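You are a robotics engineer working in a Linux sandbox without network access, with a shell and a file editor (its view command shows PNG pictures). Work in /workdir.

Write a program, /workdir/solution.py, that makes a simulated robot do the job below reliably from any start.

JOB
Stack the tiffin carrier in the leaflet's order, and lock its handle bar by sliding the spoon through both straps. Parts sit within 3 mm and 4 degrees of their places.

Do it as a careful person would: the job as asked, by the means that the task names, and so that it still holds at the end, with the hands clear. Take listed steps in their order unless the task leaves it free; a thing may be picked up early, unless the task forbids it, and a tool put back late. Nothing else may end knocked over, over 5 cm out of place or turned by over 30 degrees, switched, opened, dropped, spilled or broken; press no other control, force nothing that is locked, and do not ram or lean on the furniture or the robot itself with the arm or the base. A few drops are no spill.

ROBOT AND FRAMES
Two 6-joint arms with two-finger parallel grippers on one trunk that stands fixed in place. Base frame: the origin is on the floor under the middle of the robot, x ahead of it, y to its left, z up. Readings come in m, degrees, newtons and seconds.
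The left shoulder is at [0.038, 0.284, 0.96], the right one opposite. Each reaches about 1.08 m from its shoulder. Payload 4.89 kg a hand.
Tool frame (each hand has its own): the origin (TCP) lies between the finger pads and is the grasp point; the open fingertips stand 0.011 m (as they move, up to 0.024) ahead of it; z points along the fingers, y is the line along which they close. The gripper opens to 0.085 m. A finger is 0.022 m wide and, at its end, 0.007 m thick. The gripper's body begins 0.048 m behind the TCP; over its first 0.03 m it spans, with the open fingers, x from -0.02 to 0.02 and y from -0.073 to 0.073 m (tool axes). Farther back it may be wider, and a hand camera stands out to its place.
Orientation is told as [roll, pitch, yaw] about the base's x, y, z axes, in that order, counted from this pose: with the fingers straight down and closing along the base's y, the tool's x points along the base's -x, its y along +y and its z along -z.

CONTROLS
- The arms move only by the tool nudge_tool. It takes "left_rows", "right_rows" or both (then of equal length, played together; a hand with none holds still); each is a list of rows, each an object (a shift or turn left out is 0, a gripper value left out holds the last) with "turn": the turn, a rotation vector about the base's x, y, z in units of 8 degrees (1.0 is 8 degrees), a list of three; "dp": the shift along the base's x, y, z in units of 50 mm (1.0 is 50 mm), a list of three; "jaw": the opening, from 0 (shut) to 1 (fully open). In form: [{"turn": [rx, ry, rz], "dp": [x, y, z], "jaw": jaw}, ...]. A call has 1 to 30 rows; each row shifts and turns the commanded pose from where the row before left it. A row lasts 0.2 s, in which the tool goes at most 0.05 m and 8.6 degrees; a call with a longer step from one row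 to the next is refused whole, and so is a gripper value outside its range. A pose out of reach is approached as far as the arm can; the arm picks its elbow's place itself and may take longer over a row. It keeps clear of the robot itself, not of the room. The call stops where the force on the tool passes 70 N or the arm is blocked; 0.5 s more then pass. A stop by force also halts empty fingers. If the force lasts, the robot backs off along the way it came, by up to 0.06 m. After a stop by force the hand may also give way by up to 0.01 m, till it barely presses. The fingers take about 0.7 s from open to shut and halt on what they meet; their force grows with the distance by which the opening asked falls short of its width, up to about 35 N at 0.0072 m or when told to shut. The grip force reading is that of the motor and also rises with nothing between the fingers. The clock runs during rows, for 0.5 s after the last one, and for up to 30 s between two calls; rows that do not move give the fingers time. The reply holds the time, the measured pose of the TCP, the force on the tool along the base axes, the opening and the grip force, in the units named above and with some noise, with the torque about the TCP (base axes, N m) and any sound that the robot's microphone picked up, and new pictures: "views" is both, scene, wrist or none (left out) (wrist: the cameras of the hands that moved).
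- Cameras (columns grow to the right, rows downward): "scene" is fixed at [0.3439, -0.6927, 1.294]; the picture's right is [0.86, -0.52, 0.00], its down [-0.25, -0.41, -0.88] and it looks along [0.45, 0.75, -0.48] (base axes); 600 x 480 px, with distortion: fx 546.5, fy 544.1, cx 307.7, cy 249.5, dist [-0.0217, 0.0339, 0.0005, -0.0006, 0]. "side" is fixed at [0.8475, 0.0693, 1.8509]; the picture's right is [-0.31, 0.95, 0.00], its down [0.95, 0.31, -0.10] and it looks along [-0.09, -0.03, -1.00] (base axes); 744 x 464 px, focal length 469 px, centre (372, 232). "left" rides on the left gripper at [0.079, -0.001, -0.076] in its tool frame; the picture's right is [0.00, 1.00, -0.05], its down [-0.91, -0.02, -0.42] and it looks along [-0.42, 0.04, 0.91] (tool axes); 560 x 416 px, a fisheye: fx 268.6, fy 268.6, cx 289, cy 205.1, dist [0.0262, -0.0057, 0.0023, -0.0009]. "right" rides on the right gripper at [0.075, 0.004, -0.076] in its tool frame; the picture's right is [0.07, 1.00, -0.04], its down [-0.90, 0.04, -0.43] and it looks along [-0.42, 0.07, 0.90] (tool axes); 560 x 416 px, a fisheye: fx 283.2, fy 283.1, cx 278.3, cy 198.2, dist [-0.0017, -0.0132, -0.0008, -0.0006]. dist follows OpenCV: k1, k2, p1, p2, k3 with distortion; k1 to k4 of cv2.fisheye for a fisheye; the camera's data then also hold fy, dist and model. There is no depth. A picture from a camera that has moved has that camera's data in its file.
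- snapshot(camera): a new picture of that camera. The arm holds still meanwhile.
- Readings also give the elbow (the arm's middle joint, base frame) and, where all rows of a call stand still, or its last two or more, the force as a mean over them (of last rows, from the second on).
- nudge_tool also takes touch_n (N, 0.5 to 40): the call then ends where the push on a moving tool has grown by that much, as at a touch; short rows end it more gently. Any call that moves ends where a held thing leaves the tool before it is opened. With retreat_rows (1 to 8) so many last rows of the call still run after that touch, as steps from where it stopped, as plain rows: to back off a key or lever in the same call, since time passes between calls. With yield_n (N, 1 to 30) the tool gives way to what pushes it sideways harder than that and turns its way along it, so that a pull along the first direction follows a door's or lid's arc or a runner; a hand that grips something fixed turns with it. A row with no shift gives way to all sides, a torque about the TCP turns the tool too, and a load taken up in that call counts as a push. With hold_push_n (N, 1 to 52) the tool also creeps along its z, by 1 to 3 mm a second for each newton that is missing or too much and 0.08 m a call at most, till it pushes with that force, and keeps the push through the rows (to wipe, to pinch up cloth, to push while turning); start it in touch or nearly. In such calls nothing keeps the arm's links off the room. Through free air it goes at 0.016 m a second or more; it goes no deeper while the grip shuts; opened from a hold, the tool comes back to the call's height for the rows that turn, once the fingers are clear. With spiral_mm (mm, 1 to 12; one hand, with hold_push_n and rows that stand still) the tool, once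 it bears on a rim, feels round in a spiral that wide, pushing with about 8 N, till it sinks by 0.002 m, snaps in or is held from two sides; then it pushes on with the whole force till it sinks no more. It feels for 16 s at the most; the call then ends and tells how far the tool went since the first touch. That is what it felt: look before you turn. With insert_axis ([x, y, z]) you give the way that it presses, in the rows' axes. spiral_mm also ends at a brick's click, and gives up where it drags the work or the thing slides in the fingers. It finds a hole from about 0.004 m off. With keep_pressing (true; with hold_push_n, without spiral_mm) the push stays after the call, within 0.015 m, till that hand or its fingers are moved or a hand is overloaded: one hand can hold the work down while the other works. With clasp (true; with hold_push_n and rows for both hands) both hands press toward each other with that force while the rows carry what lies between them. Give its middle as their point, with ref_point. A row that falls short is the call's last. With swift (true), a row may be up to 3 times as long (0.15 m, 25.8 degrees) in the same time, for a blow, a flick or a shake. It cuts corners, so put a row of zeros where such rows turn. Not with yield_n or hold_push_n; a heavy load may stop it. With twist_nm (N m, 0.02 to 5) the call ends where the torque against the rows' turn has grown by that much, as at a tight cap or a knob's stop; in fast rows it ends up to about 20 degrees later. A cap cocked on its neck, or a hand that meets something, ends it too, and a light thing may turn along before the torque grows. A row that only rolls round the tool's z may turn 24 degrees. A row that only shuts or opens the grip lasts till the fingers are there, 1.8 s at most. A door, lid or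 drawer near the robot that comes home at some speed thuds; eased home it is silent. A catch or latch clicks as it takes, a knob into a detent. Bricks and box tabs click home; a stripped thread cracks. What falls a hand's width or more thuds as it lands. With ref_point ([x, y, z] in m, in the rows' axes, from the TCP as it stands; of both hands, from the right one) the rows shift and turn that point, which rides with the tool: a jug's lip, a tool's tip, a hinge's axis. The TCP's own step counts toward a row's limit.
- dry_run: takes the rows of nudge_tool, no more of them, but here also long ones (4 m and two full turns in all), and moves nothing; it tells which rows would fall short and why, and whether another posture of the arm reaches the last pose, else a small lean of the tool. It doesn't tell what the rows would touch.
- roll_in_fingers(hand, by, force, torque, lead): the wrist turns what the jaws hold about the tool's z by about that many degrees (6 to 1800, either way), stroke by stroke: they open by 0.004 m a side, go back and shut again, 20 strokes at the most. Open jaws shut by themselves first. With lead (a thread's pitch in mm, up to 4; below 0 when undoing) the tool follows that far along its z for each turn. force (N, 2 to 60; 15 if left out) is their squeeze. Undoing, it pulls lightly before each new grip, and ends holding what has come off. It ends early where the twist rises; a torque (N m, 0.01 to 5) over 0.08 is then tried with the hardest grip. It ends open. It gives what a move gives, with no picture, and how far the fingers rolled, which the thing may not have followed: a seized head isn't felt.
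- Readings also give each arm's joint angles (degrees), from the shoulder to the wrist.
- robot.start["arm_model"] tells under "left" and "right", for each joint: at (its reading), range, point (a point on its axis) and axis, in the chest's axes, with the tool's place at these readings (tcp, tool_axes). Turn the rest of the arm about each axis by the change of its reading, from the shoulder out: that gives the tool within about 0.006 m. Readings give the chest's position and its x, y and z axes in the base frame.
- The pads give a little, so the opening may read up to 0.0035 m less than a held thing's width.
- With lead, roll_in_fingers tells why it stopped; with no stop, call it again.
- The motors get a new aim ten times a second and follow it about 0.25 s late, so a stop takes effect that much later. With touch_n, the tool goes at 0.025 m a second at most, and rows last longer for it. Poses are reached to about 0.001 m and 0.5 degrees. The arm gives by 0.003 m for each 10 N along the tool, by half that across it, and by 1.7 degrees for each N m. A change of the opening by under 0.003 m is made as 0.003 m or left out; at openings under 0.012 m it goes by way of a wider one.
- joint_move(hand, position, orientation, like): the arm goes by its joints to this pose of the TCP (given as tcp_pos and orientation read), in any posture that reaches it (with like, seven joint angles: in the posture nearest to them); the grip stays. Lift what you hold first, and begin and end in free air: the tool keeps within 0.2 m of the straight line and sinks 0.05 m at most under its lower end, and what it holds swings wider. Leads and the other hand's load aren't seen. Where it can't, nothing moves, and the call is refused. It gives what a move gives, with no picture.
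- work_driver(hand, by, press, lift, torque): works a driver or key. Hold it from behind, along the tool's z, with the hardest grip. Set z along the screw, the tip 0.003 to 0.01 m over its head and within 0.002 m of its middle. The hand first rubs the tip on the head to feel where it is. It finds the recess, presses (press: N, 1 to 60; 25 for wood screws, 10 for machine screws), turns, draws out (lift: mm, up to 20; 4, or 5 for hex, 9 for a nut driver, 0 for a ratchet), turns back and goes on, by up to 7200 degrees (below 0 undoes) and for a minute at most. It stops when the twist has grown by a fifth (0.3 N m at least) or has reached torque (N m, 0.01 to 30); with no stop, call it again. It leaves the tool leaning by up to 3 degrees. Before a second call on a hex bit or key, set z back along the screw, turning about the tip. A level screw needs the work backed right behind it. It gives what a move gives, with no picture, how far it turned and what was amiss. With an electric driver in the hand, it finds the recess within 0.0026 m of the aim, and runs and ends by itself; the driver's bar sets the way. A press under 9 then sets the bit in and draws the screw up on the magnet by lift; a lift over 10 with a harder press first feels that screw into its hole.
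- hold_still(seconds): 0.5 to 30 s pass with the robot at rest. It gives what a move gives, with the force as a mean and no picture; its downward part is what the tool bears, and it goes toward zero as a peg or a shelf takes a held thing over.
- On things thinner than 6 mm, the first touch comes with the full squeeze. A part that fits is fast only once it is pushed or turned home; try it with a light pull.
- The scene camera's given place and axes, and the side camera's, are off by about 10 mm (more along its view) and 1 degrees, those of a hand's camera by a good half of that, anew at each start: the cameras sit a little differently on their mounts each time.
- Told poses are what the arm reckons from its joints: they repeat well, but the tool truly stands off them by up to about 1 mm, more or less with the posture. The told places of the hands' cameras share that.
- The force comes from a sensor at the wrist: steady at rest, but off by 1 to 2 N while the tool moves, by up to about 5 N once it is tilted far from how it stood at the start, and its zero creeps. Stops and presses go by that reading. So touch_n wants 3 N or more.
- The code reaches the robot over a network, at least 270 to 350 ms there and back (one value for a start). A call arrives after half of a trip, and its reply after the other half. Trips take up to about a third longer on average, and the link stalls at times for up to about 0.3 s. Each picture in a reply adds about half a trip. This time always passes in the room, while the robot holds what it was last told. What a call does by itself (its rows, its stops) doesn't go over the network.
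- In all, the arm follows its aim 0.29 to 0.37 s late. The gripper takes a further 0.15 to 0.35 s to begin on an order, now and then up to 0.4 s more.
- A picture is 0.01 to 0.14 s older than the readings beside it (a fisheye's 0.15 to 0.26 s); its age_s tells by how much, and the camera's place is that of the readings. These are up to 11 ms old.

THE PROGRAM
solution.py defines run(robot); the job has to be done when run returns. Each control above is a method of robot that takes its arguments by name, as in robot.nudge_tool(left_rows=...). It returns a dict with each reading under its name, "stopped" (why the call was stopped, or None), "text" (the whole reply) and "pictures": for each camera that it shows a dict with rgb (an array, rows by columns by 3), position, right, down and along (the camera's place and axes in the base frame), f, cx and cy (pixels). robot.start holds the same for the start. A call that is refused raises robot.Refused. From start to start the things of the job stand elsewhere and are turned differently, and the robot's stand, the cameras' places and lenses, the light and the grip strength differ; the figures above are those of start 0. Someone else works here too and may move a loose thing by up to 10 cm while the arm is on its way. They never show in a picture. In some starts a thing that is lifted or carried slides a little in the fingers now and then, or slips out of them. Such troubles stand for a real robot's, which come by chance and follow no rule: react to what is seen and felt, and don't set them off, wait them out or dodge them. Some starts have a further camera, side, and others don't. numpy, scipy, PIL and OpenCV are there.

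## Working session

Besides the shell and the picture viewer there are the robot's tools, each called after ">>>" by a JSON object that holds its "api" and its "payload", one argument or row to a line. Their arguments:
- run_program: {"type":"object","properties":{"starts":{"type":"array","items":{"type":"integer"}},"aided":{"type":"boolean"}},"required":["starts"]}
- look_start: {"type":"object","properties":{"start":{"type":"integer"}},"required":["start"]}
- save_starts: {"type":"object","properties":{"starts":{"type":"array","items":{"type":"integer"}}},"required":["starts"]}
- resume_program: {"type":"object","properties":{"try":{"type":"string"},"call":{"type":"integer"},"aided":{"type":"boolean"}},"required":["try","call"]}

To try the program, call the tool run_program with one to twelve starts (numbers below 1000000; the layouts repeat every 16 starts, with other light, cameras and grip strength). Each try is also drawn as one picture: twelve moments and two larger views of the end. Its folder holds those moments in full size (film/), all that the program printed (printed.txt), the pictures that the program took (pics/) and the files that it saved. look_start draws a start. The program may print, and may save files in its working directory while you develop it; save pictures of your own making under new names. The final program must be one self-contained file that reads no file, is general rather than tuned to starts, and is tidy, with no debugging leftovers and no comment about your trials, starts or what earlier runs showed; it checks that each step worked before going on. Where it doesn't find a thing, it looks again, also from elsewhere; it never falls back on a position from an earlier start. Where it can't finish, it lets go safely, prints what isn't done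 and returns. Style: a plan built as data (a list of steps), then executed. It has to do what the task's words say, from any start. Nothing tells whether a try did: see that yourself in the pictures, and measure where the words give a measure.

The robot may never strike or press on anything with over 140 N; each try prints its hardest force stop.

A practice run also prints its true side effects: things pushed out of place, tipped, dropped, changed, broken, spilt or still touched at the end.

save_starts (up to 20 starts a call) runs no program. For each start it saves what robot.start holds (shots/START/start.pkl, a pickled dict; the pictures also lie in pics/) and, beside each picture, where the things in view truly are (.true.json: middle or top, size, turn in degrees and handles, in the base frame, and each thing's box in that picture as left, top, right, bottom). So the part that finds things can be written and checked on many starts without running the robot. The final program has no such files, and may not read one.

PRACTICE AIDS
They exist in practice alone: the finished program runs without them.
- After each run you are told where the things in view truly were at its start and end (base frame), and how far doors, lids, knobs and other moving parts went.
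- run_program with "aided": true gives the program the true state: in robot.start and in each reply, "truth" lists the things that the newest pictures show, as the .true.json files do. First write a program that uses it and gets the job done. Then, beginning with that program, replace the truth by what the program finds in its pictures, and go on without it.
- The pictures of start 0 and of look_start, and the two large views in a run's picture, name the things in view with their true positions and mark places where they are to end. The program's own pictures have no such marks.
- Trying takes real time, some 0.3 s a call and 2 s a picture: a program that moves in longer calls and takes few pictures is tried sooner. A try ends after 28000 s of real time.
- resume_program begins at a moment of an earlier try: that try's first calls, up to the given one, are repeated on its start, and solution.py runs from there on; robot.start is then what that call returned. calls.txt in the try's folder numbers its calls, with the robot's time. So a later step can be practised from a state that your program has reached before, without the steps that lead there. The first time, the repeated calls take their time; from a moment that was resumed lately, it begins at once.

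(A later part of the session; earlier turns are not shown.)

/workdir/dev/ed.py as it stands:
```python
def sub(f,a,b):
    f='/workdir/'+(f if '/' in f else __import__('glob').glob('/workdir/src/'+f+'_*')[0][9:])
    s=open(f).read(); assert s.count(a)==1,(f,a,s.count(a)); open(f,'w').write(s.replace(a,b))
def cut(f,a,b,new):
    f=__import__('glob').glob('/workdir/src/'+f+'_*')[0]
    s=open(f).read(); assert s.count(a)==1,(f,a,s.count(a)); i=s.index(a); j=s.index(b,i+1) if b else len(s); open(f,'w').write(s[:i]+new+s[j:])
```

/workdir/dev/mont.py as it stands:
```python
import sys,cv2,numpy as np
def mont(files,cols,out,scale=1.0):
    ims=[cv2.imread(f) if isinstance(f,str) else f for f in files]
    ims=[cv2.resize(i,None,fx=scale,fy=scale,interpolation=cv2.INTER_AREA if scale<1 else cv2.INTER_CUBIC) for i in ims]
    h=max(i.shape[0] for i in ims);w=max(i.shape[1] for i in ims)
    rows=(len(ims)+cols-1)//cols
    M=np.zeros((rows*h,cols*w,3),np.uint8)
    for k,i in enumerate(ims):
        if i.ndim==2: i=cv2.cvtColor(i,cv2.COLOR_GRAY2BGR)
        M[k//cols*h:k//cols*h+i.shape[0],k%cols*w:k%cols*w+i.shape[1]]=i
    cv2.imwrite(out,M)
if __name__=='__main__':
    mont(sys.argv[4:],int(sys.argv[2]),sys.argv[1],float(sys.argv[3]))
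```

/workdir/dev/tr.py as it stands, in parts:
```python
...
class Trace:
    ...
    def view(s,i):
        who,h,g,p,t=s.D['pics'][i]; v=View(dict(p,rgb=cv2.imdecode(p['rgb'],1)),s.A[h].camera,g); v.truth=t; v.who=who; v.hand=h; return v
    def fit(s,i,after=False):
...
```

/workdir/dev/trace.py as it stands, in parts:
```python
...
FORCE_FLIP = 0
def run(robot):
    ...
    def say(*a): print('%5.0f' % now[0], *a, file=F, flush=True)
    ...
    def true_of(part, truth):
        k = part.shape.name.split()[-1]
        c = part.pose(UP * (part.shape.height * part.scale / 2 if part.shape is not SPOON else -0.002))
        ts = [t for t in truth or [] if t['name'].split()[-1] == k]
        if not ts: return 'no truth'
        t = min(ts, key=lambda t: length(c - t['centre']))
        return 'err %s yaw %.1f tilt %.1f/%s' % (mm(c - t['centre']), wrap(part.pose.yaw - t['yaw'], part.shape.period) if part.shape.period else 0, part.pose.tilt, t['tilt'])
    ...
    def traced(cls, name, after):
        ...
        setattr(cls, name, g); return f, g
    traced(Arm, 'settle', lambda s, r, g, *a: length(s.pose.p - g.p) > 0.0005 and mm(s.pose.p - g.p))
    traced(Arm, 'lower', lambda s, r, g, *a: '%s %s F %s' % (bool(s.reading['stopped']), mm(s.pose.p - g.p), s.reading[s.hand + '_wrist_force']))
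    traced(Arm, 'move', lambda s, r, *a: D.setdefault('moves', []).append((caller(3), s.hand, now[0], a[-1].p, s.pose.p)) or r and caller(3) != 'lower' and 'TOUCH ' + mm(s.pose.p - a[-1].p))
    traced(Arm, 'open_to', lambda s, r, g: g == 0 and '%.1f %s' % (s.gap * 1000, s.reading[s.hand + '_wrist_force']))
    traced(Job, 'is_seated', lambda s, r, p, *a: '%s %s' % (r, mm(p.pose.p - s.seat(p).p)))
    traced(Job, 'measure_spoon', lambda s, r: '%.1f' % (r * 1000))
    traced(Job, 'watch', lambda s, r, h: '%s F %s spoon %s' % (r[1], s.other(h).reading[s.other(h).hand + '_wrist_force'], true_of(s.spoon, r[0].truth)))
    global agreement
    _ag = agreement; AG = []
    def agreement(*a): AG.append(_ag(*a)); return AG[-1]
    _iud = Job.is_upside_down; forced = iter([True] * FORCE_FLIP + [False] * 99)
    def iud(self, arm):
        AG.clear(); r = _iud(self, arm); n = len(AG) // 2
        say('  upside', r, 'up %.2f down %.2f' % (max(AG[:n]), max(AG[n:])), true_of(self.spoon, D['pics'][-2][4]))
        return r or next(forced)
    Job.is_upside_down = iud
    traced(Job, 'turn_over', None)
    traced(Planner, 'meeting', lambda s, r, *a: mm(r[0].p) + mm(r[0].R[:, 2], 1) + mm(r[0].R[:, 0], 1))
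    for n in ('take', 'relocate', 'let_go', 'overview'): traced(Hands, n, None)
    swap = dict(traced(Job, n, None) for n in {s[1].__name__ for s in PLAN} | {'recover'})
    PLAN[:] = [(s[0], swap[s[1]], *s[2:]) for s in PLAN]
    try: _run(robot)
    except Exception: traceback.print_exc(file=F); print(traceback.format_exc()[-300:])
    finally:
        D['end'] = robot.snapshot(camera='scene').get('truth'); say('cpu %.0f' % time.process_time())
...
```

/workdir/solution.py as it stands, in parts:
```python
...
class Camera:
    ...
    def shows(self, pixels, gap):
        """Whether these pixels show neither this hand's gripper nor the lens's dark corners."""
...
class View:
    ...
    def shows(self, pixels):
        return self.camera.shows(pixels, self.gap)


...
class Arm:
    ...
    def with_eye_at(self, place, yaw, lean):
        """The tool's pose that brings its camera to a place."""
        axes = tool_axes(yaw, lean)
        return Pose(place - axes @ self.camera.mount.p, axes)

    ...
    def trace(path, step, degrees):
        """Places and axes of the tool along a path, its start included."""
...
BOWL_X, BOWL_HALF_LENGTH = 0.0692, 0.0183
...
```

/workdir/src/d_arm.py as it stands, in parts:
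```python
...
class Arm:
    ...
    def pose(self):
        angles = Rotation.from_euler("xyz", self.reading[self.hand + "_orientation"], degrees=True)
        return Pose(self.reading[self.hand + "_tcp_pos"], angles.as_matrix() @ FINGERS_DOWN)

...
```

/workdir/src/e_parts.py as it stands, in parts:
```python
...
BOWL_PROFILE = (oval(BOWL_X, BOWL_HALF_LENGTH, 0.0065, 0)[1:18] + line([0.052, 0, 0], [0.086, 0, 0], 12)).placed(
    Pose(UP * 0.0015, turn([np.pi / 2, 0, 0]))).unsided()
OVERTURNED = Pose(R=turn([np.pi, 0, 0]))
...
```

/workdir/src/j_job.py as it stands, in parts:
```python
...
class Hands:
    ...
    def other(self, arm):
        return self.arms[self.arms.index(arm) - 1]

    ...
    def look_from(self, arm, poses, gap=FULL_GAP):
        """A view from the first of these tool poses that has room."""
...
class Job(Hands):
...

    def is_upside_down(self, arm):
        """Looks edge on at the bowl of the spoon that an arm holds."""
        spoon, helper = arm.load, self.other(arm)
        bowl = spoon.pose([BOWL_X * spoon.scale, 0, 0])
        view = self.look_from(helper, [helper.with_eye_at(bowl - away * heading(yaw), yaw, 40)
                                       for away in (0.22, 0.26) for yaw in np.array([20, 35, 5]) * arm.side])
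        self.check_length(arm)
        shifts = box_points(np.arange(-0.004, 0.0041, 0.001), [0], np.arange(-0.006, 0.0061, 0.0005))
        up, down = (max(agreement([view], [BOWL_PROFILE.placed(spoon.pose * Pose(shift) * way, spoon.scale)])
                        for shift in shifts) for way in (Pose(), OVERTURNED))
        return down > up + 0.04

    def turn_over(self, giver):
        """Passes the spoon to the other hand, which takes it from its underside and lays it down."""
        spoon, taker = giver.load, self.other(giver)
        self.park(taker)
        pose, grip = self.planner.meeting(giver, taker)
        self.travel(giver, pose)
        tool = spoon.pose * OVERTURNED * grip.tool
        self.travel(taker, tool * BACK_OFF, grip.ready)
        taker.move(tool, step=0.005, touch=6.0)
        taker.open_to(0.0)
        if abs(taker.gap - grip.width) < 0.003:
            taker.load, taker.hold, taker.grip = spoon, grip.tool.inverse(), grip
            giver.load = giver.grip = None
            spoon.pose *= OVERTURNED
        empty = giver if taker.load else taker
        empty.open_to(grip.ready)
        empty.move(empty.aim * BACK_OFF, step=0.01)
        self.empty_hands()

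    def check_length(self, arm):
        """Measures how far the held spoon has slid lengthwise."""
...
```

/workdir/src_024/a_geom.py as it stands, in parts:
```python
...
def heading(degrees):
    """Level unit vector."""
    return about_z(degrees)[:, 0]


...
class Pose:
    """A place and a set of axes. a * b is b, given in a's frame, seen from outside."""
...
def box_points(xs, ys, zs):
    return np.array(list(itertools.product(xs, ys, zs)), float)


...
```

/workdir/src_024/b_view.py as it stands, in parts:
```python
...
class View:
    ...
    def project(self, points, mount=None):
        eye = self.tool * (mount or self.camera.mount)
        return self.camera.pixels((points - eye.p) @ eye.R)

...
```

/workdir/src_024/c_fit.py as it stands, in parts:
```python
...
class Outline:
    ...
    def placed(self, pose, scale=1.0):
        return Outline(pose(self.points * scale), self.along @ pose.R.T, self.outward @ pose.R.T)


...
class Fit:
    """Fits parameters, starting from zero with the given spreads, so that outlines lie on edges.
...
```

```bash
cd /workdir; cat src/b_view.py src/d_arm.py; cat dev/t41.py dev/t42.py; ls runs/027_start243 runs/027_start243/pics | tail -40
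```

```text
# ---------------------------------------------------------------- pictures

def told_camera(picture):
    axes = np.column_stack([picture["right"], picture["down"], picture["along"]])
    u, _, vt = np.linalg.svd(axes)
    return Pose(picture["position"], u @ vt)


def sample(image, uv):
    """Bilinear values of an image at pixel places of shape (a, b, 2)."""
    return cv2.remap(image, np.asarray(uv, np.float32), None, cv2.INTER_LINEAR,
                     borderMode=cv2.BORDER_CONSTANT)


def edge_directions(image, blur, contrast):
    """Per pixel (cos 2a, sin 2a) of the colour edge's normal, fading out for weak edges."""
    image = cv2.GaussianBlur(image, (0, 0), 0.7)
    gx = cv2.Scharr(image, cv2.CV_32F, 1, 0) / 32
    gy = cv2.Scharr(image, cv2.CV_32F, 0, 1) / 32
    tensor = np.dstack([(gx * gx - gy * gy).sum(2), 2 * (gx * gy).sum(2), (gx * gx + gy * gy).sum(2)])
    tensor = cv2.GaussianBlur(tensor, (0, 0), blur)
    return tensor[..., :2] / (tensor[..., 2:] + contrast ** 2)


def lens_mask(rgb):
    height, width = rgb.shape[:2]
    radius = np.hypot(*np.meshgrid(np.arange(width) - width / 2, np.arange(height) - height / 2)) / width
    lit = (radius < 0.43) | (radius < 0.51) & (cv2.blur(rgb.max(2), (5, 5)) > 8)
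    return ndimage.binary_erosion(lit, iterations=5).astype(np.uint8)


def gripper_blocks(gap):
    """Convex pieces of the gripper in the tool frame."""
    half, tip = gap / 2, tip_reach(gap)
    knuckle = 0.042 + 0.8 * half
    pieces = [(0.018, [(0, -0.05), (0.03, -0.05), (0.04, -0.075), (0, -0.075)]),
              (0.011, [(half, tip), (half + 0.008, tip), (half + 0.014, tip - 0.038), (half, tip - 0.038)]),
              (0.014, [(half + 0.002, tip - 0.037), (half + 0.012, tip - 0.037), (half + 0.029, tip - 0.043),
                       (knuckle, -0.065), (0.012, -0.07)]),
              (0.019, [(half + 0.004, tip - 0.045), (half + 0.014, tip - 0.045), (0.022, -0.07), (0.008, -0.07)])]
    return [np.array([(x, side * y, z) for x in (-width, width) for y, z in outline])
            for width, outline in pieces for side in (-1, 1)]


class Camera:
    """A hand's fisheye camera. mount is its pose in the tool frame, improved by calibration.

    swell: by how many pixels the edges of flat parts, and those of tiers, seem to stand out.
    """

    def __init__(self, picture, tool):
        self.told_mount = tool.inverse() * told_camera(picture)
        self.mount = self.told_mount
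        self.swell = np.array([0.2, 0.7])
        self.focal = np.array([picture["f"], picture.get("fy", picture["f"])], float)
        self.centre = np.array([picture["cx"], picture["cy"]], float)
        self.dist = np.array(picture.get("dist", np.zeros(4)), float)[:4]
        self.lens, self.masks = lens_mask(picture["rgb"]), {}

    def bend(self, angle):
        k, square = self.dist, angle * angle
        return angle * (1 + square * (k[0] + square * (k[1] + square * (k[2] + square * k[3]))))

    def pixels(self, points):
        """Pixel places of points in the camera's own frame."""
        radius = np.maximum(np.hypot(points[..., 0], points[..., 1]), 1e-9)
        angle = np.minimum(np.arctan2(radius, points[..., 2]), 1.5)
        return points[..., :2] * (self.bend(angle) / radius)[..., None] * self.focal + self.centre

    def shows(self, pixels, gap):
        """Whether these pixels show neither this hand's gripper nor the lens's dark corners."""
        key = (self.mount, round(gap, 3))
        if key not in self.masks:
            mask = self.lens.copy()
            for piece in gripper_blocks(gap):
                hull = cv2.convexHull(np.round(self.pixels(self.mount.inverse()(piece))).astype(np.int32))
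                cv2.fillConvexPoly(mask, hull, 0)
                cv2.polylines(mask, [hull], True, 0, 24 if self.mount is self.told_mount else 8)
            self.masks[key] = mask.astype(np.float32)
        grid = pixels if pixels.ndim == 3 else pixels[None]
        return sample(self.masks[key], grid).reshape(pixels.shape[:-1]) > 0.99


class View:
    """One picture of a hand camera, with the tool's pose and the opening at that moment."""

    def __init__(self, picture, camera, gap):
        self.camera, self.gap = camera, gap
        self.tool = told_camera(picture) * camera.told_mount.inverse()
        self.rgb = np.ascontiguousarray(picture["rgb"]).astype(np.float32)
        self.log = np.log(self.rgb + 12)

    @property
    def eye(self):
        return self.tool * self.camera.mount

    def project(self, points, mount=None):
        eye = self.tool * (mount or self.camera.mount)
        return self.camera.pixels((points - eye.p) @ eye.R)

    def directions(self):
        return edge_directions(self.log, 1.0, 0.04)

    def shows(self, pixels):
        return self.camera.shows(pixels, self.gap)


# ---------------------------------------------------------------- arms

class Trouble(Exception):
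    """A step did not work."""


def gripper_balls(gap):
    """Balls (x, y, z, radius) that fill the gripper and its camera, in the tool frame."""
    half, tip = gap / 2, tip_reach(gap)
    balls = [(0, 0, z, 0.042) for z in (-0.088, -0.115, -0.145, -0.175)]
    balls += [(0.088, 0, -0.094, 0.028), (0.058, 0, -0.112, 0.02), (-0.04, 0, -0.11, 0.021), (-0.04, 0, -0.135, 0.021)]
    for side, x in itertools.product((-1, 1), (-1, 1)):
        balls += [(x * 0.006, side * (half + 0.004), tip - back, 0.006) for back in (0.005, 0.014)]
        balls += [(x * 0.005, side * (half + 0.007), tip - 0.027, 0.009)]
        balls += [(x * 0.006, side * (half + 0.017), tip - 0.048, 0.015)]
        balls += [(x * 0.005, side * (0.032 + half / 2), z, 0.019) for z in (-0.045, -0.068)]
    return np.array(balls)


class Arm:
    """One arm with its gripper and camera. Paths are lists of (x, y, z, swing x, swing y, yaw).

    load is the part in the hand, hold its pose in the tool frame and grip the way it was taken.
    """

    UPPER, LOWER, SIDEWAYS, WRIST, HAND = 0.425, 0.392, 0.134, 0.1, 0.242
    STRETCH, ROLL = 0.805, np.radians(170)

    def __init__(self, robot, hand):
        self.robot, self.hand = robot, hand
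        self.side = 1 if hand == "left" else -1
        self.reading = robot.start
        self.base = np.add(robot.start["chest position"], robot.start["arm_model"][hand]["point"][0])
        self.aim, self.rest = self.pose, Pose([0.48, 0.36 * self.side, 1.08], tool_axes(0))
        self.load = self.hold = self.grip = None
        self.camera = Camera(self.picture(), self.pose)

    @property
    def pose(self):
        angles = Rotation.from_euler("xyz", self.reading[self.hand + "_orientation"], degrees=True)
        return Pose(self.reading[self.hand + "_tcp_pos"], angles.as_matrix() @ FINGERS_DOWN)

    @property
    def gap(self):
        return self.reading[self.hand + "_finger_gap"]

    def picture(self):
        return self.robot.snapshot(camera=self.hand)["pictures"][self.hand]

    def look(self):
        return View(self.picture(), self.camera, self.gap)

    def with_eye_at(self, place, yaw, lean):
        """The tool's pose that brings its camera to a place."""
        axes = tool_axes(yaw, lean)
        return Pose(place - axes @ self.camera.mount.p, axes)

    def station(self, pose):
        """A pose as a path's point, its yaw counted so that the wrist never passes its stop."""
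        axis = np.cross(-UP, pose.R[:, 2])
        swing = axis / max(length(axis), 1e-9) * np.arctan2(length(axis), -pose.R[2, 2])
        ahead = bearing(pose.p - self.base) + 9 * self.side
        yaw = ahead + wrap(bearing(-turn(-swing) @ pose.R[:, 0]) - ahead)
        return np.array([*pose.p, *swing[:2], np.radians(yaw)])

    @staticmethod
    def trace(path, step, degrees):
        """Places and axes of the tool along a path, its start included."""
        stations = [path[0]]
        for a, b in zip(path, path[1:]):
            angle = np.degrees(length(b[3:5] - a[3:5]) + abs(b[5] - a[5]))
            count = int(np.ceil(max(length(b[:3] - a[:3]) / step, angle / degrees, 1)))
            stations += list(np.linspace(a, b, count + 1)[1:])
        stations = np.array(stations)
        axes = Rotation.from_rotvec(stations[:, 3:] * [1, 1, 0]) * Rotation.from_rotvec(stations[:, 3:] * UP)
        return stations[:, :3], axes.as_matrix() @ FINGERS_DOWN

    def body(self, places, axes, carried):
        """For each tool pose: balls along the arm and what it carries, their radii, and the reach to spare."""
        knuckle = places - self.HAND * axes[:, :, 2]
        out = knuckle - self.base
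        lead = np.arcsin(np.clip(self.SIDEWAYS / np.hypot(out[:, 0], out[:, 1]), -1, 1))
        angle = np.arctan2(out[:, 1], out[:, 0]) + self.side * lead
        across = np.column_stack([-np.sin(angle), np.cos(angle), 0 * angle])
        stem = np.cross(axes[:, :, 2], across)
        slant = np.linalg.norm(stem, axis=1)
        stem /= slant[:, None] + 1e-9
        outer = self.side * across
        bend = knuckle - self.WRIST * stem
        wrist = bend + self.SIDEWAYS * outer
        span = np.linalg.norm(wrist - self.base, axis=1)[:, None]
        chord = (wrist - self.base) / span
        foot = (span ** 2 + self.UPPER ** 2 - self.LOWER ** 2) / (2 * span)
        elbow = self.base + foot * chord + np.sqrt(np.maximum(self.UPPER ** 2 - foot ** 2, 0)) * np.cross(chord, across)
        links = [(elbow, wrist, 12), (wrist + 0.02 * outer, bend, 5), (bend - 0.025 * stem, knuckle, 4),
                 (knuckle - 0.025 * axes[:, :, 2], knuckle + 0.045 * axes[:, :, 2], 3)]
        centres = [np.linspace(a, b, count, axis=1) for a, b, count in links]
        centres = np.concatenate(centres + [carried[:, :3] @ axes.transpose(0, 2, 1) + places[:, None]], 1)
        radii = np.concatenate([np.full(centres.shape[1] - len(carried), 0.046), carried[:, 3]])
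        free = (-(stem * axes[:, :, 0]).sum(1) > np.cos(self.ROLL)) & (slant > 0.4)
        return centres, radii, np.where(free, self.STRETCH - span[:, 0], -1.0)

    def play(self, rows, **options):
        self.reading = self.robot.nudge_tool(**{self.hand + "_rows": rows}, **options)
        stopped = self.reading["stopped"]
        if self.load:
            self.load.pose = self.pose * self.hold
            if "left the tool" in (stopped or "") or self.gap < self.grip.width / 2:
                part, self.load, self.aim = self.load, None, self.pose
                raise Trouble(f"the {part.label} slipped out of the fingers")
        return stopped

    def follow(self, path, step=0.04, degrees=8.0, gap=None, touch=None):
        """Moves along a path that starts at the aim. Returns whether a touch of that many newtons ended it."""
        poses = [Pose(p, R) for p, R in zip(*self.trace(path, step, degrees))]
        changes = [a.change_to(b) for a, b in zip(poses, poses[1:])]
        rows = [{"dp": (c[:3] / 0.05).tolist(), "turn": (np.degrees(c[3:]) / 8).tolist()} for c in changes]
        if gap is not None:
            rows[0]["jaw"] = float(np.clip(gap / FULL_GAP, 0, 1))
        rows.append({"dp": [0.0, 0.0, 0.0]})
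        options = {} if touch is None else {"touch_n": touch}
        stopped = None
        while rows and not stopped:
            stopped, rows = self.play(rows[:30], **options), rows[30:]
        short = length(self.pose.p - poses[-1].p) > 0.006 or self.pose.angle_to(poses[-1]) > 3
        self.aim = self.pose if stopped or short else poses[-1].towards(self.pose, 0.5)
        if stopped and touch:
            return True
        if short:
            raise Trouble(f"the {self.hand} arm stopped short")
        return False

    def through(self, *poses):
        return [self.station(pose) for pose in poses]

    def move(self, *goals, **manner):
        """Moves in straight lines."""
        return self.follow(self.through(self.aim, *goals), **manner)

    def settle(self, goal):
        """Moves a short way, and on until the readings agree with the goal."""
        for _ in range(3):
            self.move(goal, step=0.01, degrees=3)
            if length(self.pose.p - goal.p) < 0.0005:
                break

    def lower(self, goal, beyond, force=3.0, creep=0.004):
        """Feels its way down, creeping near the goal. Returns how far above it that ends.

        The sensor errs in motion, so an early touch counts only when it comes again.
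        """
        for _ in range(2):
            rises = np.arange(min(creep, self.aim.p[2] - goal.p[2]), -beyond, -0.001)
            self.move(*map(goal.raised, [*rises, -beyond]), step=0.005, touch=force)
            height = self.pose.p[2] - goal.p[2]
            if height < 0.0025:
                break
        return height

    def open_to(self, gap):
        self.play([{"jaw": float(np.clip(gap / FULL_GAP, 0, 1))}])
from load import *
ims=[]
for r in ('025_start1018','026_start1010'):
    out,p,R,st=pickle.load(open(f'/workdir/runs/{r}/side.pkl','rb'))
    for pic,g in out:
        cam=Camera(pic,Pose()); uv=cam.pixels(told_camera(pic).inverse()(Pose(p,R)([0.04,0,0]))).astype(int)
        ims.append(np.ascontiguousarray(pic['rgb'][uv[1]-45:uv[1]+45,uv[0]-70:uv[0]+55][::-1,::-1,::-1]))
mont(ims,5,'m1.png',2.8)
from load import *
for c in (0.0055,0.006,0.0065):
  B=(oval(0.0692,0.0183,c,0)[1:18]+line([0.052,0,0],[0.086,0,0],12)).placed(Pose(UP*0.0015,turn([np.pi/2,0,0]))).unsided()
  O=Pose(R=turn([np.pi,0,0]))
  for r,sc in (('025_start1018',1.04),('026_start1010',1.005)):
    out,p,R,st=pickle.load(open(f'/workdir/runs/{r}/side.pkl','rb')); S=Pose(p,R); res=[]
    for pic,g in out[1:]:
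        cam=Camera(pic,Pose()); cam.shows=lambda px,g:np.ones(px.shape[:-1],bool); v=View(pic,cam,g)
        shifts=box_points(np.arange(-0.008,0.0081,0.001),[0],np.arange(-0.008,0.0081,0.0005))
        a=[max(agreement([v],[B.placed(S*Pose(s)*o,sc)]) for s in shifts) for o in (Pose(),O)]
        f=[max(Fit(lambda x:[(v,B.placed(S*Pose(x)*o,sc),None,0)],[0.005,0,0.005],5,s).support for s in shifts[::29]) for o in (Pose(),O)]
        res.append('agr %.2f/%.2f fit %.2f/%.2f |'%(*a,*f))
    print(c,r[-4:],*res)
489_right.json
489_right.png
492_left.json
492_left.png
494_left.json
494_left.png
497_left.json
497_left.png
499_left.json
499_left.png
501_left.json
501_left.png
503_left.json
503_left.png
505_left.json
505_left.png
507_left.json
507_left.png
511_right.json
511_right.png
513_right.json
513_right.png
515_right.json
515_right.png
517_right.json
517_right.png
519_right.json
519_right.png
521_right.json
521_right.png
524_left.json
524_left.png
526_left.json
526_left.png
528_left.json
528_left.png
539_left.json
539_left.png
541_scene.json
541_scene.png
```

```bash
cd /workdir/dev; cat load.py; cat > t43.py <<'E'
from tr import *
ims=[]
for r in ('027_start243','027_start247'):
    T=Trace(r)
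    for i,f in enumerate(T.fits):
        k=f['views'][0]-1
        if f['who']=='check_length' and T.D['pics'][k][0]=='look_from':
            P,V,_=T.fit(i); v=T.view(k); s=P[0]
            uv=v.project(s.pose([[0.05,0,0]]))[0].astype(int)
            im=cv2.resize(v.rgb.astype(np.uint8)[uv[1]-50:uv[1]+50,uv[0]-70:uv[0]+70],None,fx=4,fy=4,interpolation=cv2.INTER_CUBIC)
            ims.append(np.ascontiguousarray(im[::-1,::-1,::-1])); print(r,i,k)
mont(ims,3,'m1.png',0.8)
E
python t43.py
```

```text
import pickle,glob,sys
sys.path.insert(0,'/workdir/dev')
from mont import mont
for f in sorted(glob.glob('/workdir/src/*.py')): exec(compile(open(f).read(),f,'exec'))
Pose.tilt = property(lambda self: float(np.degrees(np.arccos(np.clip(self.R[2, 2], -1, 1)))))
def start_cams(s):
    d=pickle.load(open(f'/workdir/shots/{s}/start.pkl','rb'))
    return {h:Camera(d['pictures'][h],Pose(d[h+'_tcp_pos'],Rotation.from_euler('xyz',d[h+'_orientation'],degrees=True).as_matrix()@FINGERS_DOWN)) for h in HANDS}
def draw(view,curves,box=None,zoom=3,pad=12,flip=True):
    uvs=[view.project(np.asarray(c)) if np.asarray(c).shape[-1]==3 else np.asarray(c) for c in curves]
    if box is None:
        a=np.vstack(uvs); box=[max(0,int(a[:,0].min())-pad),max(0,int(a[:,1].min())-pad),min(560,int(a[:,0].max())+pad),min(416,int(a[:,1].max())+pad)]
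    im=view.rgb[box[1]:box[3],box[0]:box[2],::-1].astype(np.uint8)
    if zoom>20: zoom=zoom/max(im.shape[:2])
    im=cv2.resize(im,None,fx=zoom,fy=zoom,interpolation=cv2.INTER_CUBIC)
    cols=[(0,255,0),(255,0,255),(255,255,0),(0,0,255),(0,255,255),(255,0,0)]
    for k,uv in enumerate(uvs):
        for q in uv: cv2.circle(im,(int(round(((q[0]-box[0]+.5)*zoom-.5)*8)),int(round(((q[1]-box[1]+.5)*zoom-.5)*8))),7,cols[k%6],-1,cv2.LINE_AA,3)
    return np.ascontiguousarray(im[::-1,::-1]) if flip else im
np.set_printoptions(precision=3,suppress=True,linewidth=170)
class Fake:
    def __init__(s,start): s.start=start
    def snapshot(s,camera): return s.start
def data(n):
    d=pickle.load(open(sorted(glob.glob(f'/workdir/runs/*_start{n}/data.pkl'))[0],'rb'))
    A={h:Arm(Fake(d['start']),h) for h in HANDS}
    V=[View(p,A[h].camera,g) for t,h,g,p in d['log']]
    for v,l in zip(V,d['log']): v.tag,v.hand=l[:2]
    for t in d['truth']: t['kind']=t['name'].split()[-1]
    return A,V,d['truth']
def calibrated(n):
    A,V,T=data(n)
    S=Scene([A[h].camera for h in HANDS])
    parts=S.calibrate_roughly(V[:12]); S.calibrate(V[:12],parts)
    return A,V,T,S
027_start243 67 77
027_start243 71 94
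027_start247 71 81
027_start247 75 98
027_start247 79 115
```

View /workdir/dev/m1.png

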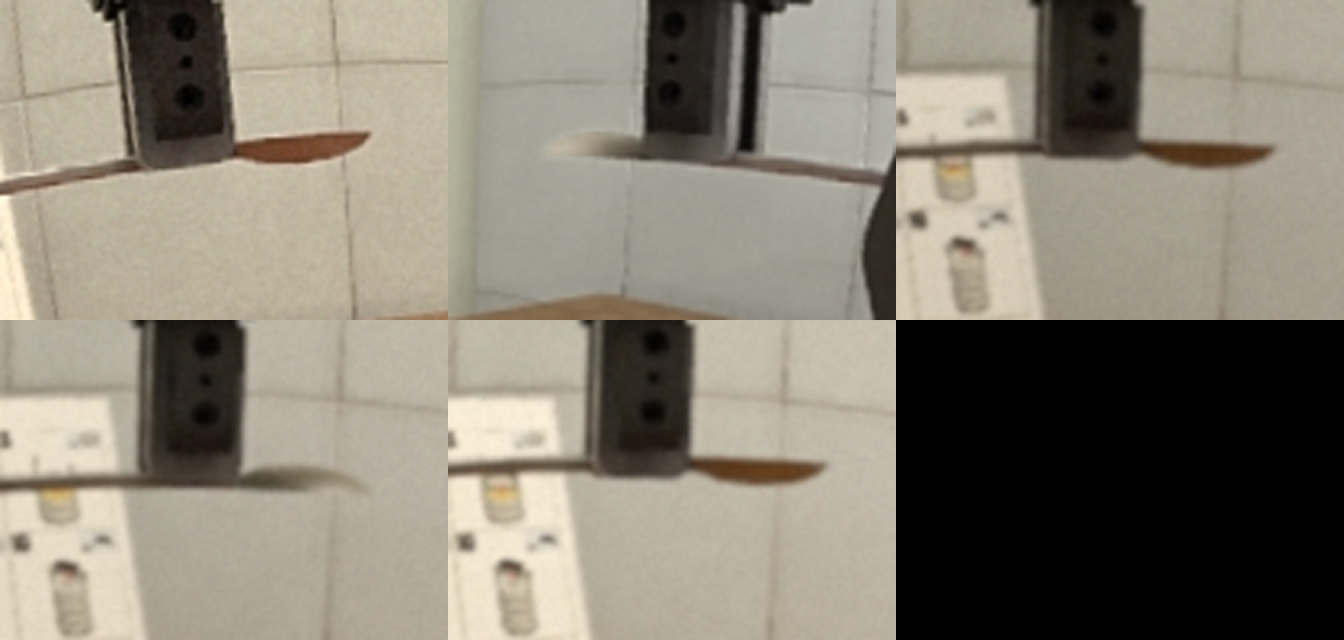

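```bash
cd /workdir/dev; cat > t44.py <<'E'
from tr import *
import os
ims=[]
for r in sorted(sum([glob.glob('/workdir/runs/'+a) for a in sys.argv[1:]],[])):
    r=os.path.basename(r); T=Trace(r)
    for i,f in enumerate(T.fits):
        k=f['views'][0]-1
        if f['who']=='check_length' and T.D['pics'][k][0]=='look_from':
            P,V,_=T.fit(i); v=T.view(k); s=P[0]; s.pose*=Pose([f['motion'][0]@s.pose.R[:,0],0,0])
            tilt=[t['tilt'] for t in (v.truth or [])+(V[0].truth or []) if 'spoon' in t['name']]
            shifts=box_points(np.arange(-0.004,0.0041,0.001),[0],np.arange(-0.006,0.0061,0.0005))
            a=[max((agreement([v],[BOWL_PROFILE.placed(s.pose*Pose(x)*o,s.scale)]),*np.round(x*1000,1)) for x in shifts) for o in (Pose(),OVERTURNED)]
            g=[max(Fit(lambda x:[(v,BOWL_PROFILE.placed(s.pose*Pose(x)*o,s.scale),None,0)],[0.004,0,0.005],4,x).support for x in shifts[::23]) for o in (Pose(),OVERTURNED)]
            print(r,k,v.hand,tilt[:1],'agr %.2f %.2f'%(a[0][0],a[1][0]),np.array(a[0][1:]),np.array(a[1][1:]),'fit %.2f %.2f'%tuple(g))
            uv=v.project(s.pose([[0.06,0,0]]))[0].astype(int)
            ims.append(np.ascontiguousarray(v.rgb.astype(np.uint8)[uv[1]-25:uv[1]+25,uv[0]-45:uv[0]+45][::-1,::-1,::-1]))
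mont(ims,6,'m1.png',2.0)
E
python t44.py '027*'
```

```text
027_start243 77 left [1] agr 0.64 0.47 [1.  0.  0.5] [-3.  0. -1.] fit 0.95 0.60
027_start243 94 right [180] agr 0.32 0.33 [-4.  0.  3.] [-4.  0.  0.] fit 0.50 0.55
027_start247 81 left [1] agr 0.65 0.48 [2. 0. 3.] [-2.   0.  -0.5] fit 0.89 0.56
027_start247 98 left [180] agr 0.38 0.49 [2. 0. 1.] [ 0.  0. -1.] fit 0.51 0.69
027_start247 115 left [1] agr 0.65 0.47 [3. 0. 4.] [1. 0. 1.] fit 0.90 0.57
```

```bash
cd /workdir/dev; cat ed.py; grep -n "def box_points" -A4 ../src/a_geom.py; cat > e1.py <<'E'
from ed import *
cut('j','    def is_upside_down','    def turn_over','''    def is_upside_down(self, arm):
        """Looks edge on at the held spoon's bowl, and once more from elsewhere unless it plainly bulges downward."""
        spoon, helper = arm.load, self.other(arm)
        self.check_length(arm)
        bowl = spoon.pose([BOWL_X * spoon.scale, 0, 0])

        def support(view, way):
            def profile(shift):
                return [(view, BOWL_PROFILE.placed(spoon.pose * Pose(shift) * way, spoon.scale), None, 0)]

            shifts = box_points([-0.002, 0.002], [0], np.arange(-0.006, 0.0061, 0.0015))
            return max(Fit(profile, (0.004, 0, 0.005), 4, shift).support for shift in shifts)

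        for yaws in np.array([(20, 35, 5), (42, 0, 30)]) * arm.side:
            view = self.look_from(helper, [helper.with_eye_at(bowl - away * heading(yaw), yaw, 40)
                                           for away in (0.22, 0.26) for yaw in yaws])
            if support(view, OVERTURNED) < 0.85 * support(view, Pose()):
                return False
        return True

''')
cut('dev/trace.py','    global agreement','    traced(Job, \'turn_over\'','''    _fi = Fit.__init__; AG = []
    def fi(self, *a, **k):
        _fi(self, *a, **k)
        if a[0].__name__ == 'profile': AG.append(self.support)
    Fit.__init__ = fi
    _iud = Job.is_upside_down; forced = iter([True] * FORCE_FLIP + [False] * 99)
    def iud(self, arm):
        AG.clear(); r = _iud(self, arm)
        say('  upside', r, np.round(np.reshape(AG, (-1, 18)).max(1), 2), len(D['pics']) - 1, true_of(self.spoon, D['pics'][-1][4]))
        return r or next(forced)
    Job.is_upside_down = iud
''')
E
python e1.py; cd ..; sed -n '/def is_upside_down/,/def turn_over/p' src/j_job.py | tail -8; (cat src/*.py dev/trace.py; echo "FORCE_FLIP = 1") > solution.py; python -c "import solution"; awk 'length>120' src/*.py; cat dev/kin.py | head -80; cat dev/k.sh
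```

```text
def sub(f,a,b):
    f='/workdir/'+(f if '/' in f else __import__('glob').glob('/workdir/src/'+f+'_*')[0][9:])
    s=open(f).read(); assert s.count(a)==1,(f,a,s.count(a)); open(f,'w').write(s.replace(a,b))
def cut(f,a,b,new):
    f=__import__('glob').glob('/workdir/src/'+f+'_*')[0]
    s=open(f).read(); assert s.count(a)==1,(f,a,s.count(a)); i=s.index(a); j=s.index(b,i+1) if b else len(s); open(f,'w').write(s[:i]+new+s[j:])
114:def box_points(xs, ys, zs):
115-    return np.array(list(itertools.product(xs, ys, zs)), float)
116-
117-
118-class Solid:
        for yaws in np.array([(20, 35, 5), (42, 0, 30)]) * arm.side:
            view = self.look_from(helper, [helper.with_eye_at(bowl - away * heading(yaw), yaw, 40)
                                           for away in (0.22, 0.26) for yaw in yaws])
            if support(view, OVERTURNED) < 0.85 * support(view, Pose()):
                return False
        return True

    def turn_over(self, giver):
        """Pushes on the spoon's end with shut fingers, each time a little further, until it lies as the leaflet shows."""
"kinematic dry test of the planner: perception replaced by truth"
from load import *
import time,os
VERB=os.environ.get('V')
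class Bot:
    class Refused(Exception): pass
    def __init__(s,start):
        s.start=start; s.r=dict(start); s.t=0; s.calls=0
        s.P={h:Pose(start[h+'_tcp_pos'],Rotation.from_euler('xyz',start[h+'_orientation'],degrees=True).as_matrix()@FINGERS_DOWN) for h in HANDS}
    def snapshot(s,camera): return s.start
    def nudge_tool(s,**k):
        h='left' if 'left_rows' in k else 'right'; s.r=dict(s.r,stopped=None); a=s.job.arms[HANDS.index(h)]; s.t+=0.85; s.calls+=1
        for r in k[h+'_rows']:
            s.t+=0.2
            s.P[h]=s.P[h].nudged(np.r_[np.array(r.get('dp',[0,0,0]))*.05,np.radians(r.get('turn',[0,0,0]))*8])
            if 'jaw' in r: s.r[h+'_finger_gap']=max(r['jaw']*.085,s.w)
            sp=a.body(s.P[h].p[None],s.P[h].R[None],np.zeros((0,4)))[2][0]
            if sp<-0.003: s.ev.append('REACH%.3f'%sp)
        s.r[h+'_tcp_pos']=s.P[h].p; s.r[h+'_orientation']=Rotation.from_matrix(s.P[h].R@FINGERS_DOWN).as_euler('xyz',degrees=True)
        return s.r
KIND={'tier':TIER,'plate':DIVIDER,'lid':LID,'frame':FRAME,'bar':BAR,'spoon':SPOON}
def trial(n,jitter=None):
    d=pickle.load(open(sorted(glob.glob(f'/workdir/runs/*_start{n}/data.pkl'))[0],'rb')); T=d['truth']
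    b=Bot(d['start']); b.w=0; b.ev=[]; J=b.job=Job(b); S=J.scene
    fr=[t for t in T if 'frame' in t['name']][0]; S.table=fr['foot_top_z'][0]; S.scale=fr['size'][2]/.1953
    for t in T:
        k=t['name'].split()[-1]
        if k in KIND: S.parts.append(Part(KIND[k],Pose([*t['centre'][:2],S.table+(0.0235 if k=='spoon' else 0)],about_z(t['yaw'] if KIND[k].period else 0)),S.scale)); S.parts[-1].label=t['name']
        if k=='leaflet':
            L=Leaflet.__new__(Leaflet); L.scale=t['size'][0]/.421; L.pose=Pose([*t['centre'][:2],S.table],about_z(t['yaw']))*Pose([0,-t['size'][1]/2,0],turn([np.radians(60.4),0,0]))
    J.tiers=sorted(S.all(TIER),key=lambda p:'tlgc'.index(p.label[0]))
    J.planner=Planner(J.arms,S,L)
    if jitter is not None:
        g=np.random.default_rng(jitter*100+n); g.shuffle(J.tiers)
        G=Pose([0.8+g.normal()*0.015,g.normal()*0.04,0],about_z(g.normal()*3))*Pose([-0.8,0,0]) if jitter>3 else Pose()
        for p in S.parts+[L]: p.pose=G*p.pose
        for p in S.parts*2:
            old=p.pose; p.pose=Pose(old.p+flat(g.normal(size=3))*0.025,about_z(g.uniform(0,360) if p.shape.period else 0))
            if J.planner.crowding(p,[p.pose.p],p.pose.R,0.008).any() or not 0.63<p.pose.p[0]<(0.93 if p.shape is FRAME else 0.97): p.pose=old
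        J.planner=Planner(J.arms,S,L)
    S.match=lambda *a,**k:(Pose(),1.0)
    class FV: tool=Pose(); camera=None
    outs=iter([0.033,0.033,0.015]); ms=J.measure_spoon
    J.measure_spoon=lambda:(ms(),next(outs))[1]
    for a in J.arms: a.look=lambda:FV(); a.lower=(lambda a:lambda g,*x,**k:0.0*a.move(g))(a)
    flips=iter([True]*int(os.environ.get('FLIP',0))+[False]*9); iud=J.is_upside_down
    sys.modules['load'].agreement=lambda *a:0
    J.is_upside_down=lambda a:(iud(a),next(flips))[1]
    meet=J.planner.meeting
    def mt(g,t):
        r=meet(g,t); b.ev.append('MEET %s %s'%((r[0].p-UP*S.table).round(2),str(r[0].R[:,2].round(2))+str(r[0].R[:,0].round(1)))); b.w=0.0085; return r
    J.planner.meeting=mt
    route=J.planner.route
    def rt(arm,goal,gap):
        r=route(arm,goal,gap)
        if arm.load and VERB: print(arm.load.label[:6],*['(%d %d %d|%d)'%(*np.round((Pose(*(y[0] for y in arm.trace([x],1,1)))(arm.hold.p)-UP*S.table)*100),np.degrees(x[5])) for x in r[:1]+r[1::2]])
        return r
    J.planner.route=rt
    take=J.take
    def tk(part,arm,grip,spin):
        b.w=grip.width if not grip.tight else 0; b.ev.append('%s%s%s'%(part.shape.name[0],arm.hand[0].upper(),grip.lean or '')+('e' if part.shape is FRAME and grip.width>0.01 else '')); take(part,arm,grip,spin); b.w=0
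    J.take=tk
    lift=J.lift
    def lf(arm): b.ev[-1]+='^'; lift(arm)
    J.lift=lf
    t0=time.time(); J.park(*J.arms)
    for name,f,*a in PLAN[1:]:
        try:
            try: f(J,*a)
            except Trouble as e:
                if 'upside' not in str(e): raise
                b.w=0; J.park(*J.arms); f(J,*a)
        except Trouble as e: b.ev.append('FAIL %s: %s'%(name,e)); break
    print(n-32,J.frame.pose.p[:2],' '.join(b.ev),'| %d calls %.0f s cpu %.0f'%(b.calls,b.t,time.time()-t0),flush=True)
    return J
if __name__=='__main__':
    for j in eval(sys.argv[2]) if len(sys.argv)>2 else [None]:
        for n in eval(sys.argv[1]): trial(n+32,j)
cd /workdir/dev; export OMP_NUM_THREADS=1 OPENBLAS_NUM_THREADS=1; (timeout 570 python kin.py 'range(0,8)' $1 > /tmp/k1 2>&1 &  timeout 570 python kin.py 'range(8,16)' $1 > /tmp/k2 2>&1; wait); cut -c1-250 /tmp/k1 /tmp/k2Traceback (most recent call last):
  File "/workdir/dev/e1.py", line 23, in <module>
    cut('dev/trace.py','    global agreement','    traced(Job, \'turn_over\'','''    _fi = Fit.__init__; AG = []
    ~~~^^^^^^^^^^^^^^^^^^^^^^^^^^^^^^^^^^^^^^^^^^^^^^^^^^^^^^^^^^^^^^^^^^^^^^^^^^^^^^^^^^^^^^^^^^^^^^^^^^^^^^^^^
        def fi(self, *a, **k):
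        ^^^^^^^^^^^^^^^^^^^^^^
    ...<8 lines>...
        Job.is_upside_down = iud
        ^^^^^^^^^^^^^^^^^^^^^^^^
    ''')
    ^^^^
  File "/workdir/dev/ed.py", line 5, in cut
    f=__import__('glob').glob('/workdir/src/'+f+'_*')[0]
      ~~~~~~~~~~~~~~~~~~~~~~~~~~~~~~~~~~~~~~~~~~~~~~~^^^
IndexError: list index out of range
```

```bash
cd /workdir/dev; sed -i "s|^    f=__import__('glob').glob('/workdir/src/'+f+'_\*')\[0\]|    f='/workdir/'+f if '/' in f else __import__('glob').glob('/workdir/src/'+f+'_*')[0]|" ed.py; python - <<'E'
s=open('e1.py').read(); exec("from ed import *\n"+s[s.index("cut('dev/trace.py'"):])
sub('j','"""Pushes on the spoon\'s end with shut fingers, each time a little further, until it lies as the leaflet shows."""','"""Pushes the spoon\'s end with shut fingers, each time a little further, until it lies as in the leaflet."""')
sub('dev/kin.py',"sys.modules['load'].agreement=lambda *a:0","sys.modules['load'].Fit=lambda *a:type('F',(),dict(support=0))")
E
cd ..; (cat src/*.py dev/trace.py; echo "FORCE_FLIP = 1") > solution.py; python -c "import solution"; awk 'length>120' src/*.py; cd dev; FLIP=1 sh k.sh | cut -c1-220
```

```text
/workdir/src/d_arm.py:126: UserWarning: Gimbal lock detected. Setting third angle to zero since it is not possible to uniquely determine all angles.
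  stopped, rows = self.play(rows[:30], **options), rows[30:]
/workdir/src/d_arm.py:163: UserWarning: Gimbal lock detected. Setting third angle to zero since it is not possible to uniquely determine all angles.
  self.play([{"jaw": float(np.clip(gap / FULL_GAP, 0, 1))}])
0 [0.75 0.07] fL tL^ dL^ tR^ dL^ tR^ dL^ tL^ lR8^ hL^ sR^ MEET [0.68 0.24 0.22] [ 0.42  0.91 -0.  ][-0. -0. -1.]^ sL^ | 205 calls 467 s cpu 33
1 [0.76 0.05] tL fL tR^ dR^ tL^ dL^ tL^ dL^ tR^ lR^ hL^ sR^ MEET [ 0.72 -0.16  0.22] [-0.42  0.91 -0.  ][-0.9 -0.4 -0. ]^ sR^ | 211 calls 471 s cpu 41
2 [0.74 0.09] fLe tR^ dL^ tL^ dR^ tL^ dL^ tR^ lR^ hL^ sR^ MEET [0.68 0.24 0.22] [ 0.42  0.91 -0.  ][-0. -0. -1.]^ sL^ | 207 calls 472 s cpu 33
3 [0.717 0.094] tL^ dL^ tR^ dR^ tL^ dL^ tL^ lR8^ hL24^ sR^ MEET [0.68 0.24 0.22] [ 0.42  0.91 -0.  ][-0. -0. -1.]^ sL^ | 196 calls 454 s cpu 37
4 [0.72 0.11] fL^ tR^ dL^ tL^ dL^ tL^ dR8^ tL^ lR^ hL^ sR^ MEET [0.68 0.32 0.22] [ 0.42  0.91 -0.  ][-0. -0. -1.]^ sL^ | 207 calls 480 s cpu 36
5 [ 0.78 -0.04] fL8e tR^ dR^ tR^ dL^ tL^ dL^ tL^ lR^ hL^ sR^ MEET [ 0.72 -0.24  0.22] [-0.42  0.91 -0.  ][-0.9 -0.4 -0. ]^ sR^ | 204 calls 467 s cpu 33
6 [ 0.72 -0.1 ] fLe^ tR^ dR8 dR^ tL^ dL^ tR^ dL^ tL^ lR^ hL^ sR^ MEET [0.68 0.16 0.22] [ 0.42  0.91 -0.  ][-0. -0. -1.]^ sL^ | 221 calls 502 s cpu 36
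7 [ 0.724 -0.031] tL^ dL^ tL^ dR^ tR^ dL^ tR^ lR^ hL^ sR^ MEET [ 0.68 -0.24  0.22] [-0.42  0.91 -0.  ][-0.9 -0.4 -0. ]^ sR^ | 194 calls 459 s cpu 35
8 [0.75 0.07] tL fL tR^ dR^ tL^ dL^ tR^ dL^ tL^ lR16^ hL^ sR^ MEET [ 0.68 -0.08  0.22] [-0.42  0.91 -0.  ][-0.9 -0.4 -0. ]^ sR^ | 216 calls 494 s cpu 46
9 [0.79 0.01] fL tL^ dR^ tL^ dL^ tL^ dL^ tR^ lR^ hL^ sR^ MEET [0.72 0.24 0.22] [ 0.42  0.91 -0.  ][ 0.9 -0.4  0. ]^ sL^ | 205 calls 469 s cpu 37
10 [0.79 0.01] fL16 tR^ dR^ tL^ dL^ tL^ dL^ tR^ lR^ hL^ sR^ MEET [0.72 0.24 0.22] [ 0.42  0.91 -0.  ][ 0.9 -0.4  0. ]^ sL^ | 206 calls 475 s cpu 35
11 [0.8 0. ] fRe tR^ dL^ tL^ dR^ tL^ dL8^ tR^ lR^ hL^ sR^ MEET [0.72 0.24 0.22] [ 0.42  0.91 -0.  ][ 0.9 -0.4  0. ]^ sL^ | 209 calls 490 s cpu 38
12 [ 0.74 -0.09] fR tL^ dR^ tR^ dL^ tR^ dL^ tL^ lR^ hL^ sR^ MEET [ 0.68 -0.24  0.22] [-0.42  0.91 -0.  ][-0.9 -0.4 -0. ]^ sR^ | 207 calls 473 s cpu 39
13 [0.78 0.03] fLe tL^ dL^ tR^ dR16 dR^ tL^ dL^ tR^ sR^ lR^ hL^ sR^ MEET [0.72 0.24 0.22] [ 0.42  0.91 -0.  ][ 0.9 -0.4  0. ]^ sL^ | 229 calls 517 s cpu 36
/workdir/src/d_arm.py:126: UserWarning: Gimbal lock detected. Setting third angle to zero since it is not possible to uniquely determine all angles.
  stopped, rows = self.play(rows[:30], **options), rows[30:]
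/workdir/src/d_arm.py:163: UserWarning: Gimbal lock detected. Setting third angle to zero since it is not possible to uniquely determine all angles.
  self.play([{"jaw": float(np.clip(gap / FULL_GAP, 0, 1))}])
14 [0.76 0.05] fL tR^ dR8 dR^ tL^ dL^ tL^ dL^ tR^ lR^ hL^ sR^ MEET [0.68 0.32 0.22] [ 0.42  0.91 -0.  ][-0. -0. -1.]^ sL^ | 216 calls 482 s cpu 38
15 [0.8 0. ] fRe tR^ dL8 dL^ tR^ dL^ tR^ dR^ tL^ lR^ hL^ sR^ MEET [ 0.72 -0.16  0.22] [-0.42  0.91 -0.  ][-0.9 -0.4 -0. ]^ sR^ | 218 calls 490 s cpu 33
```

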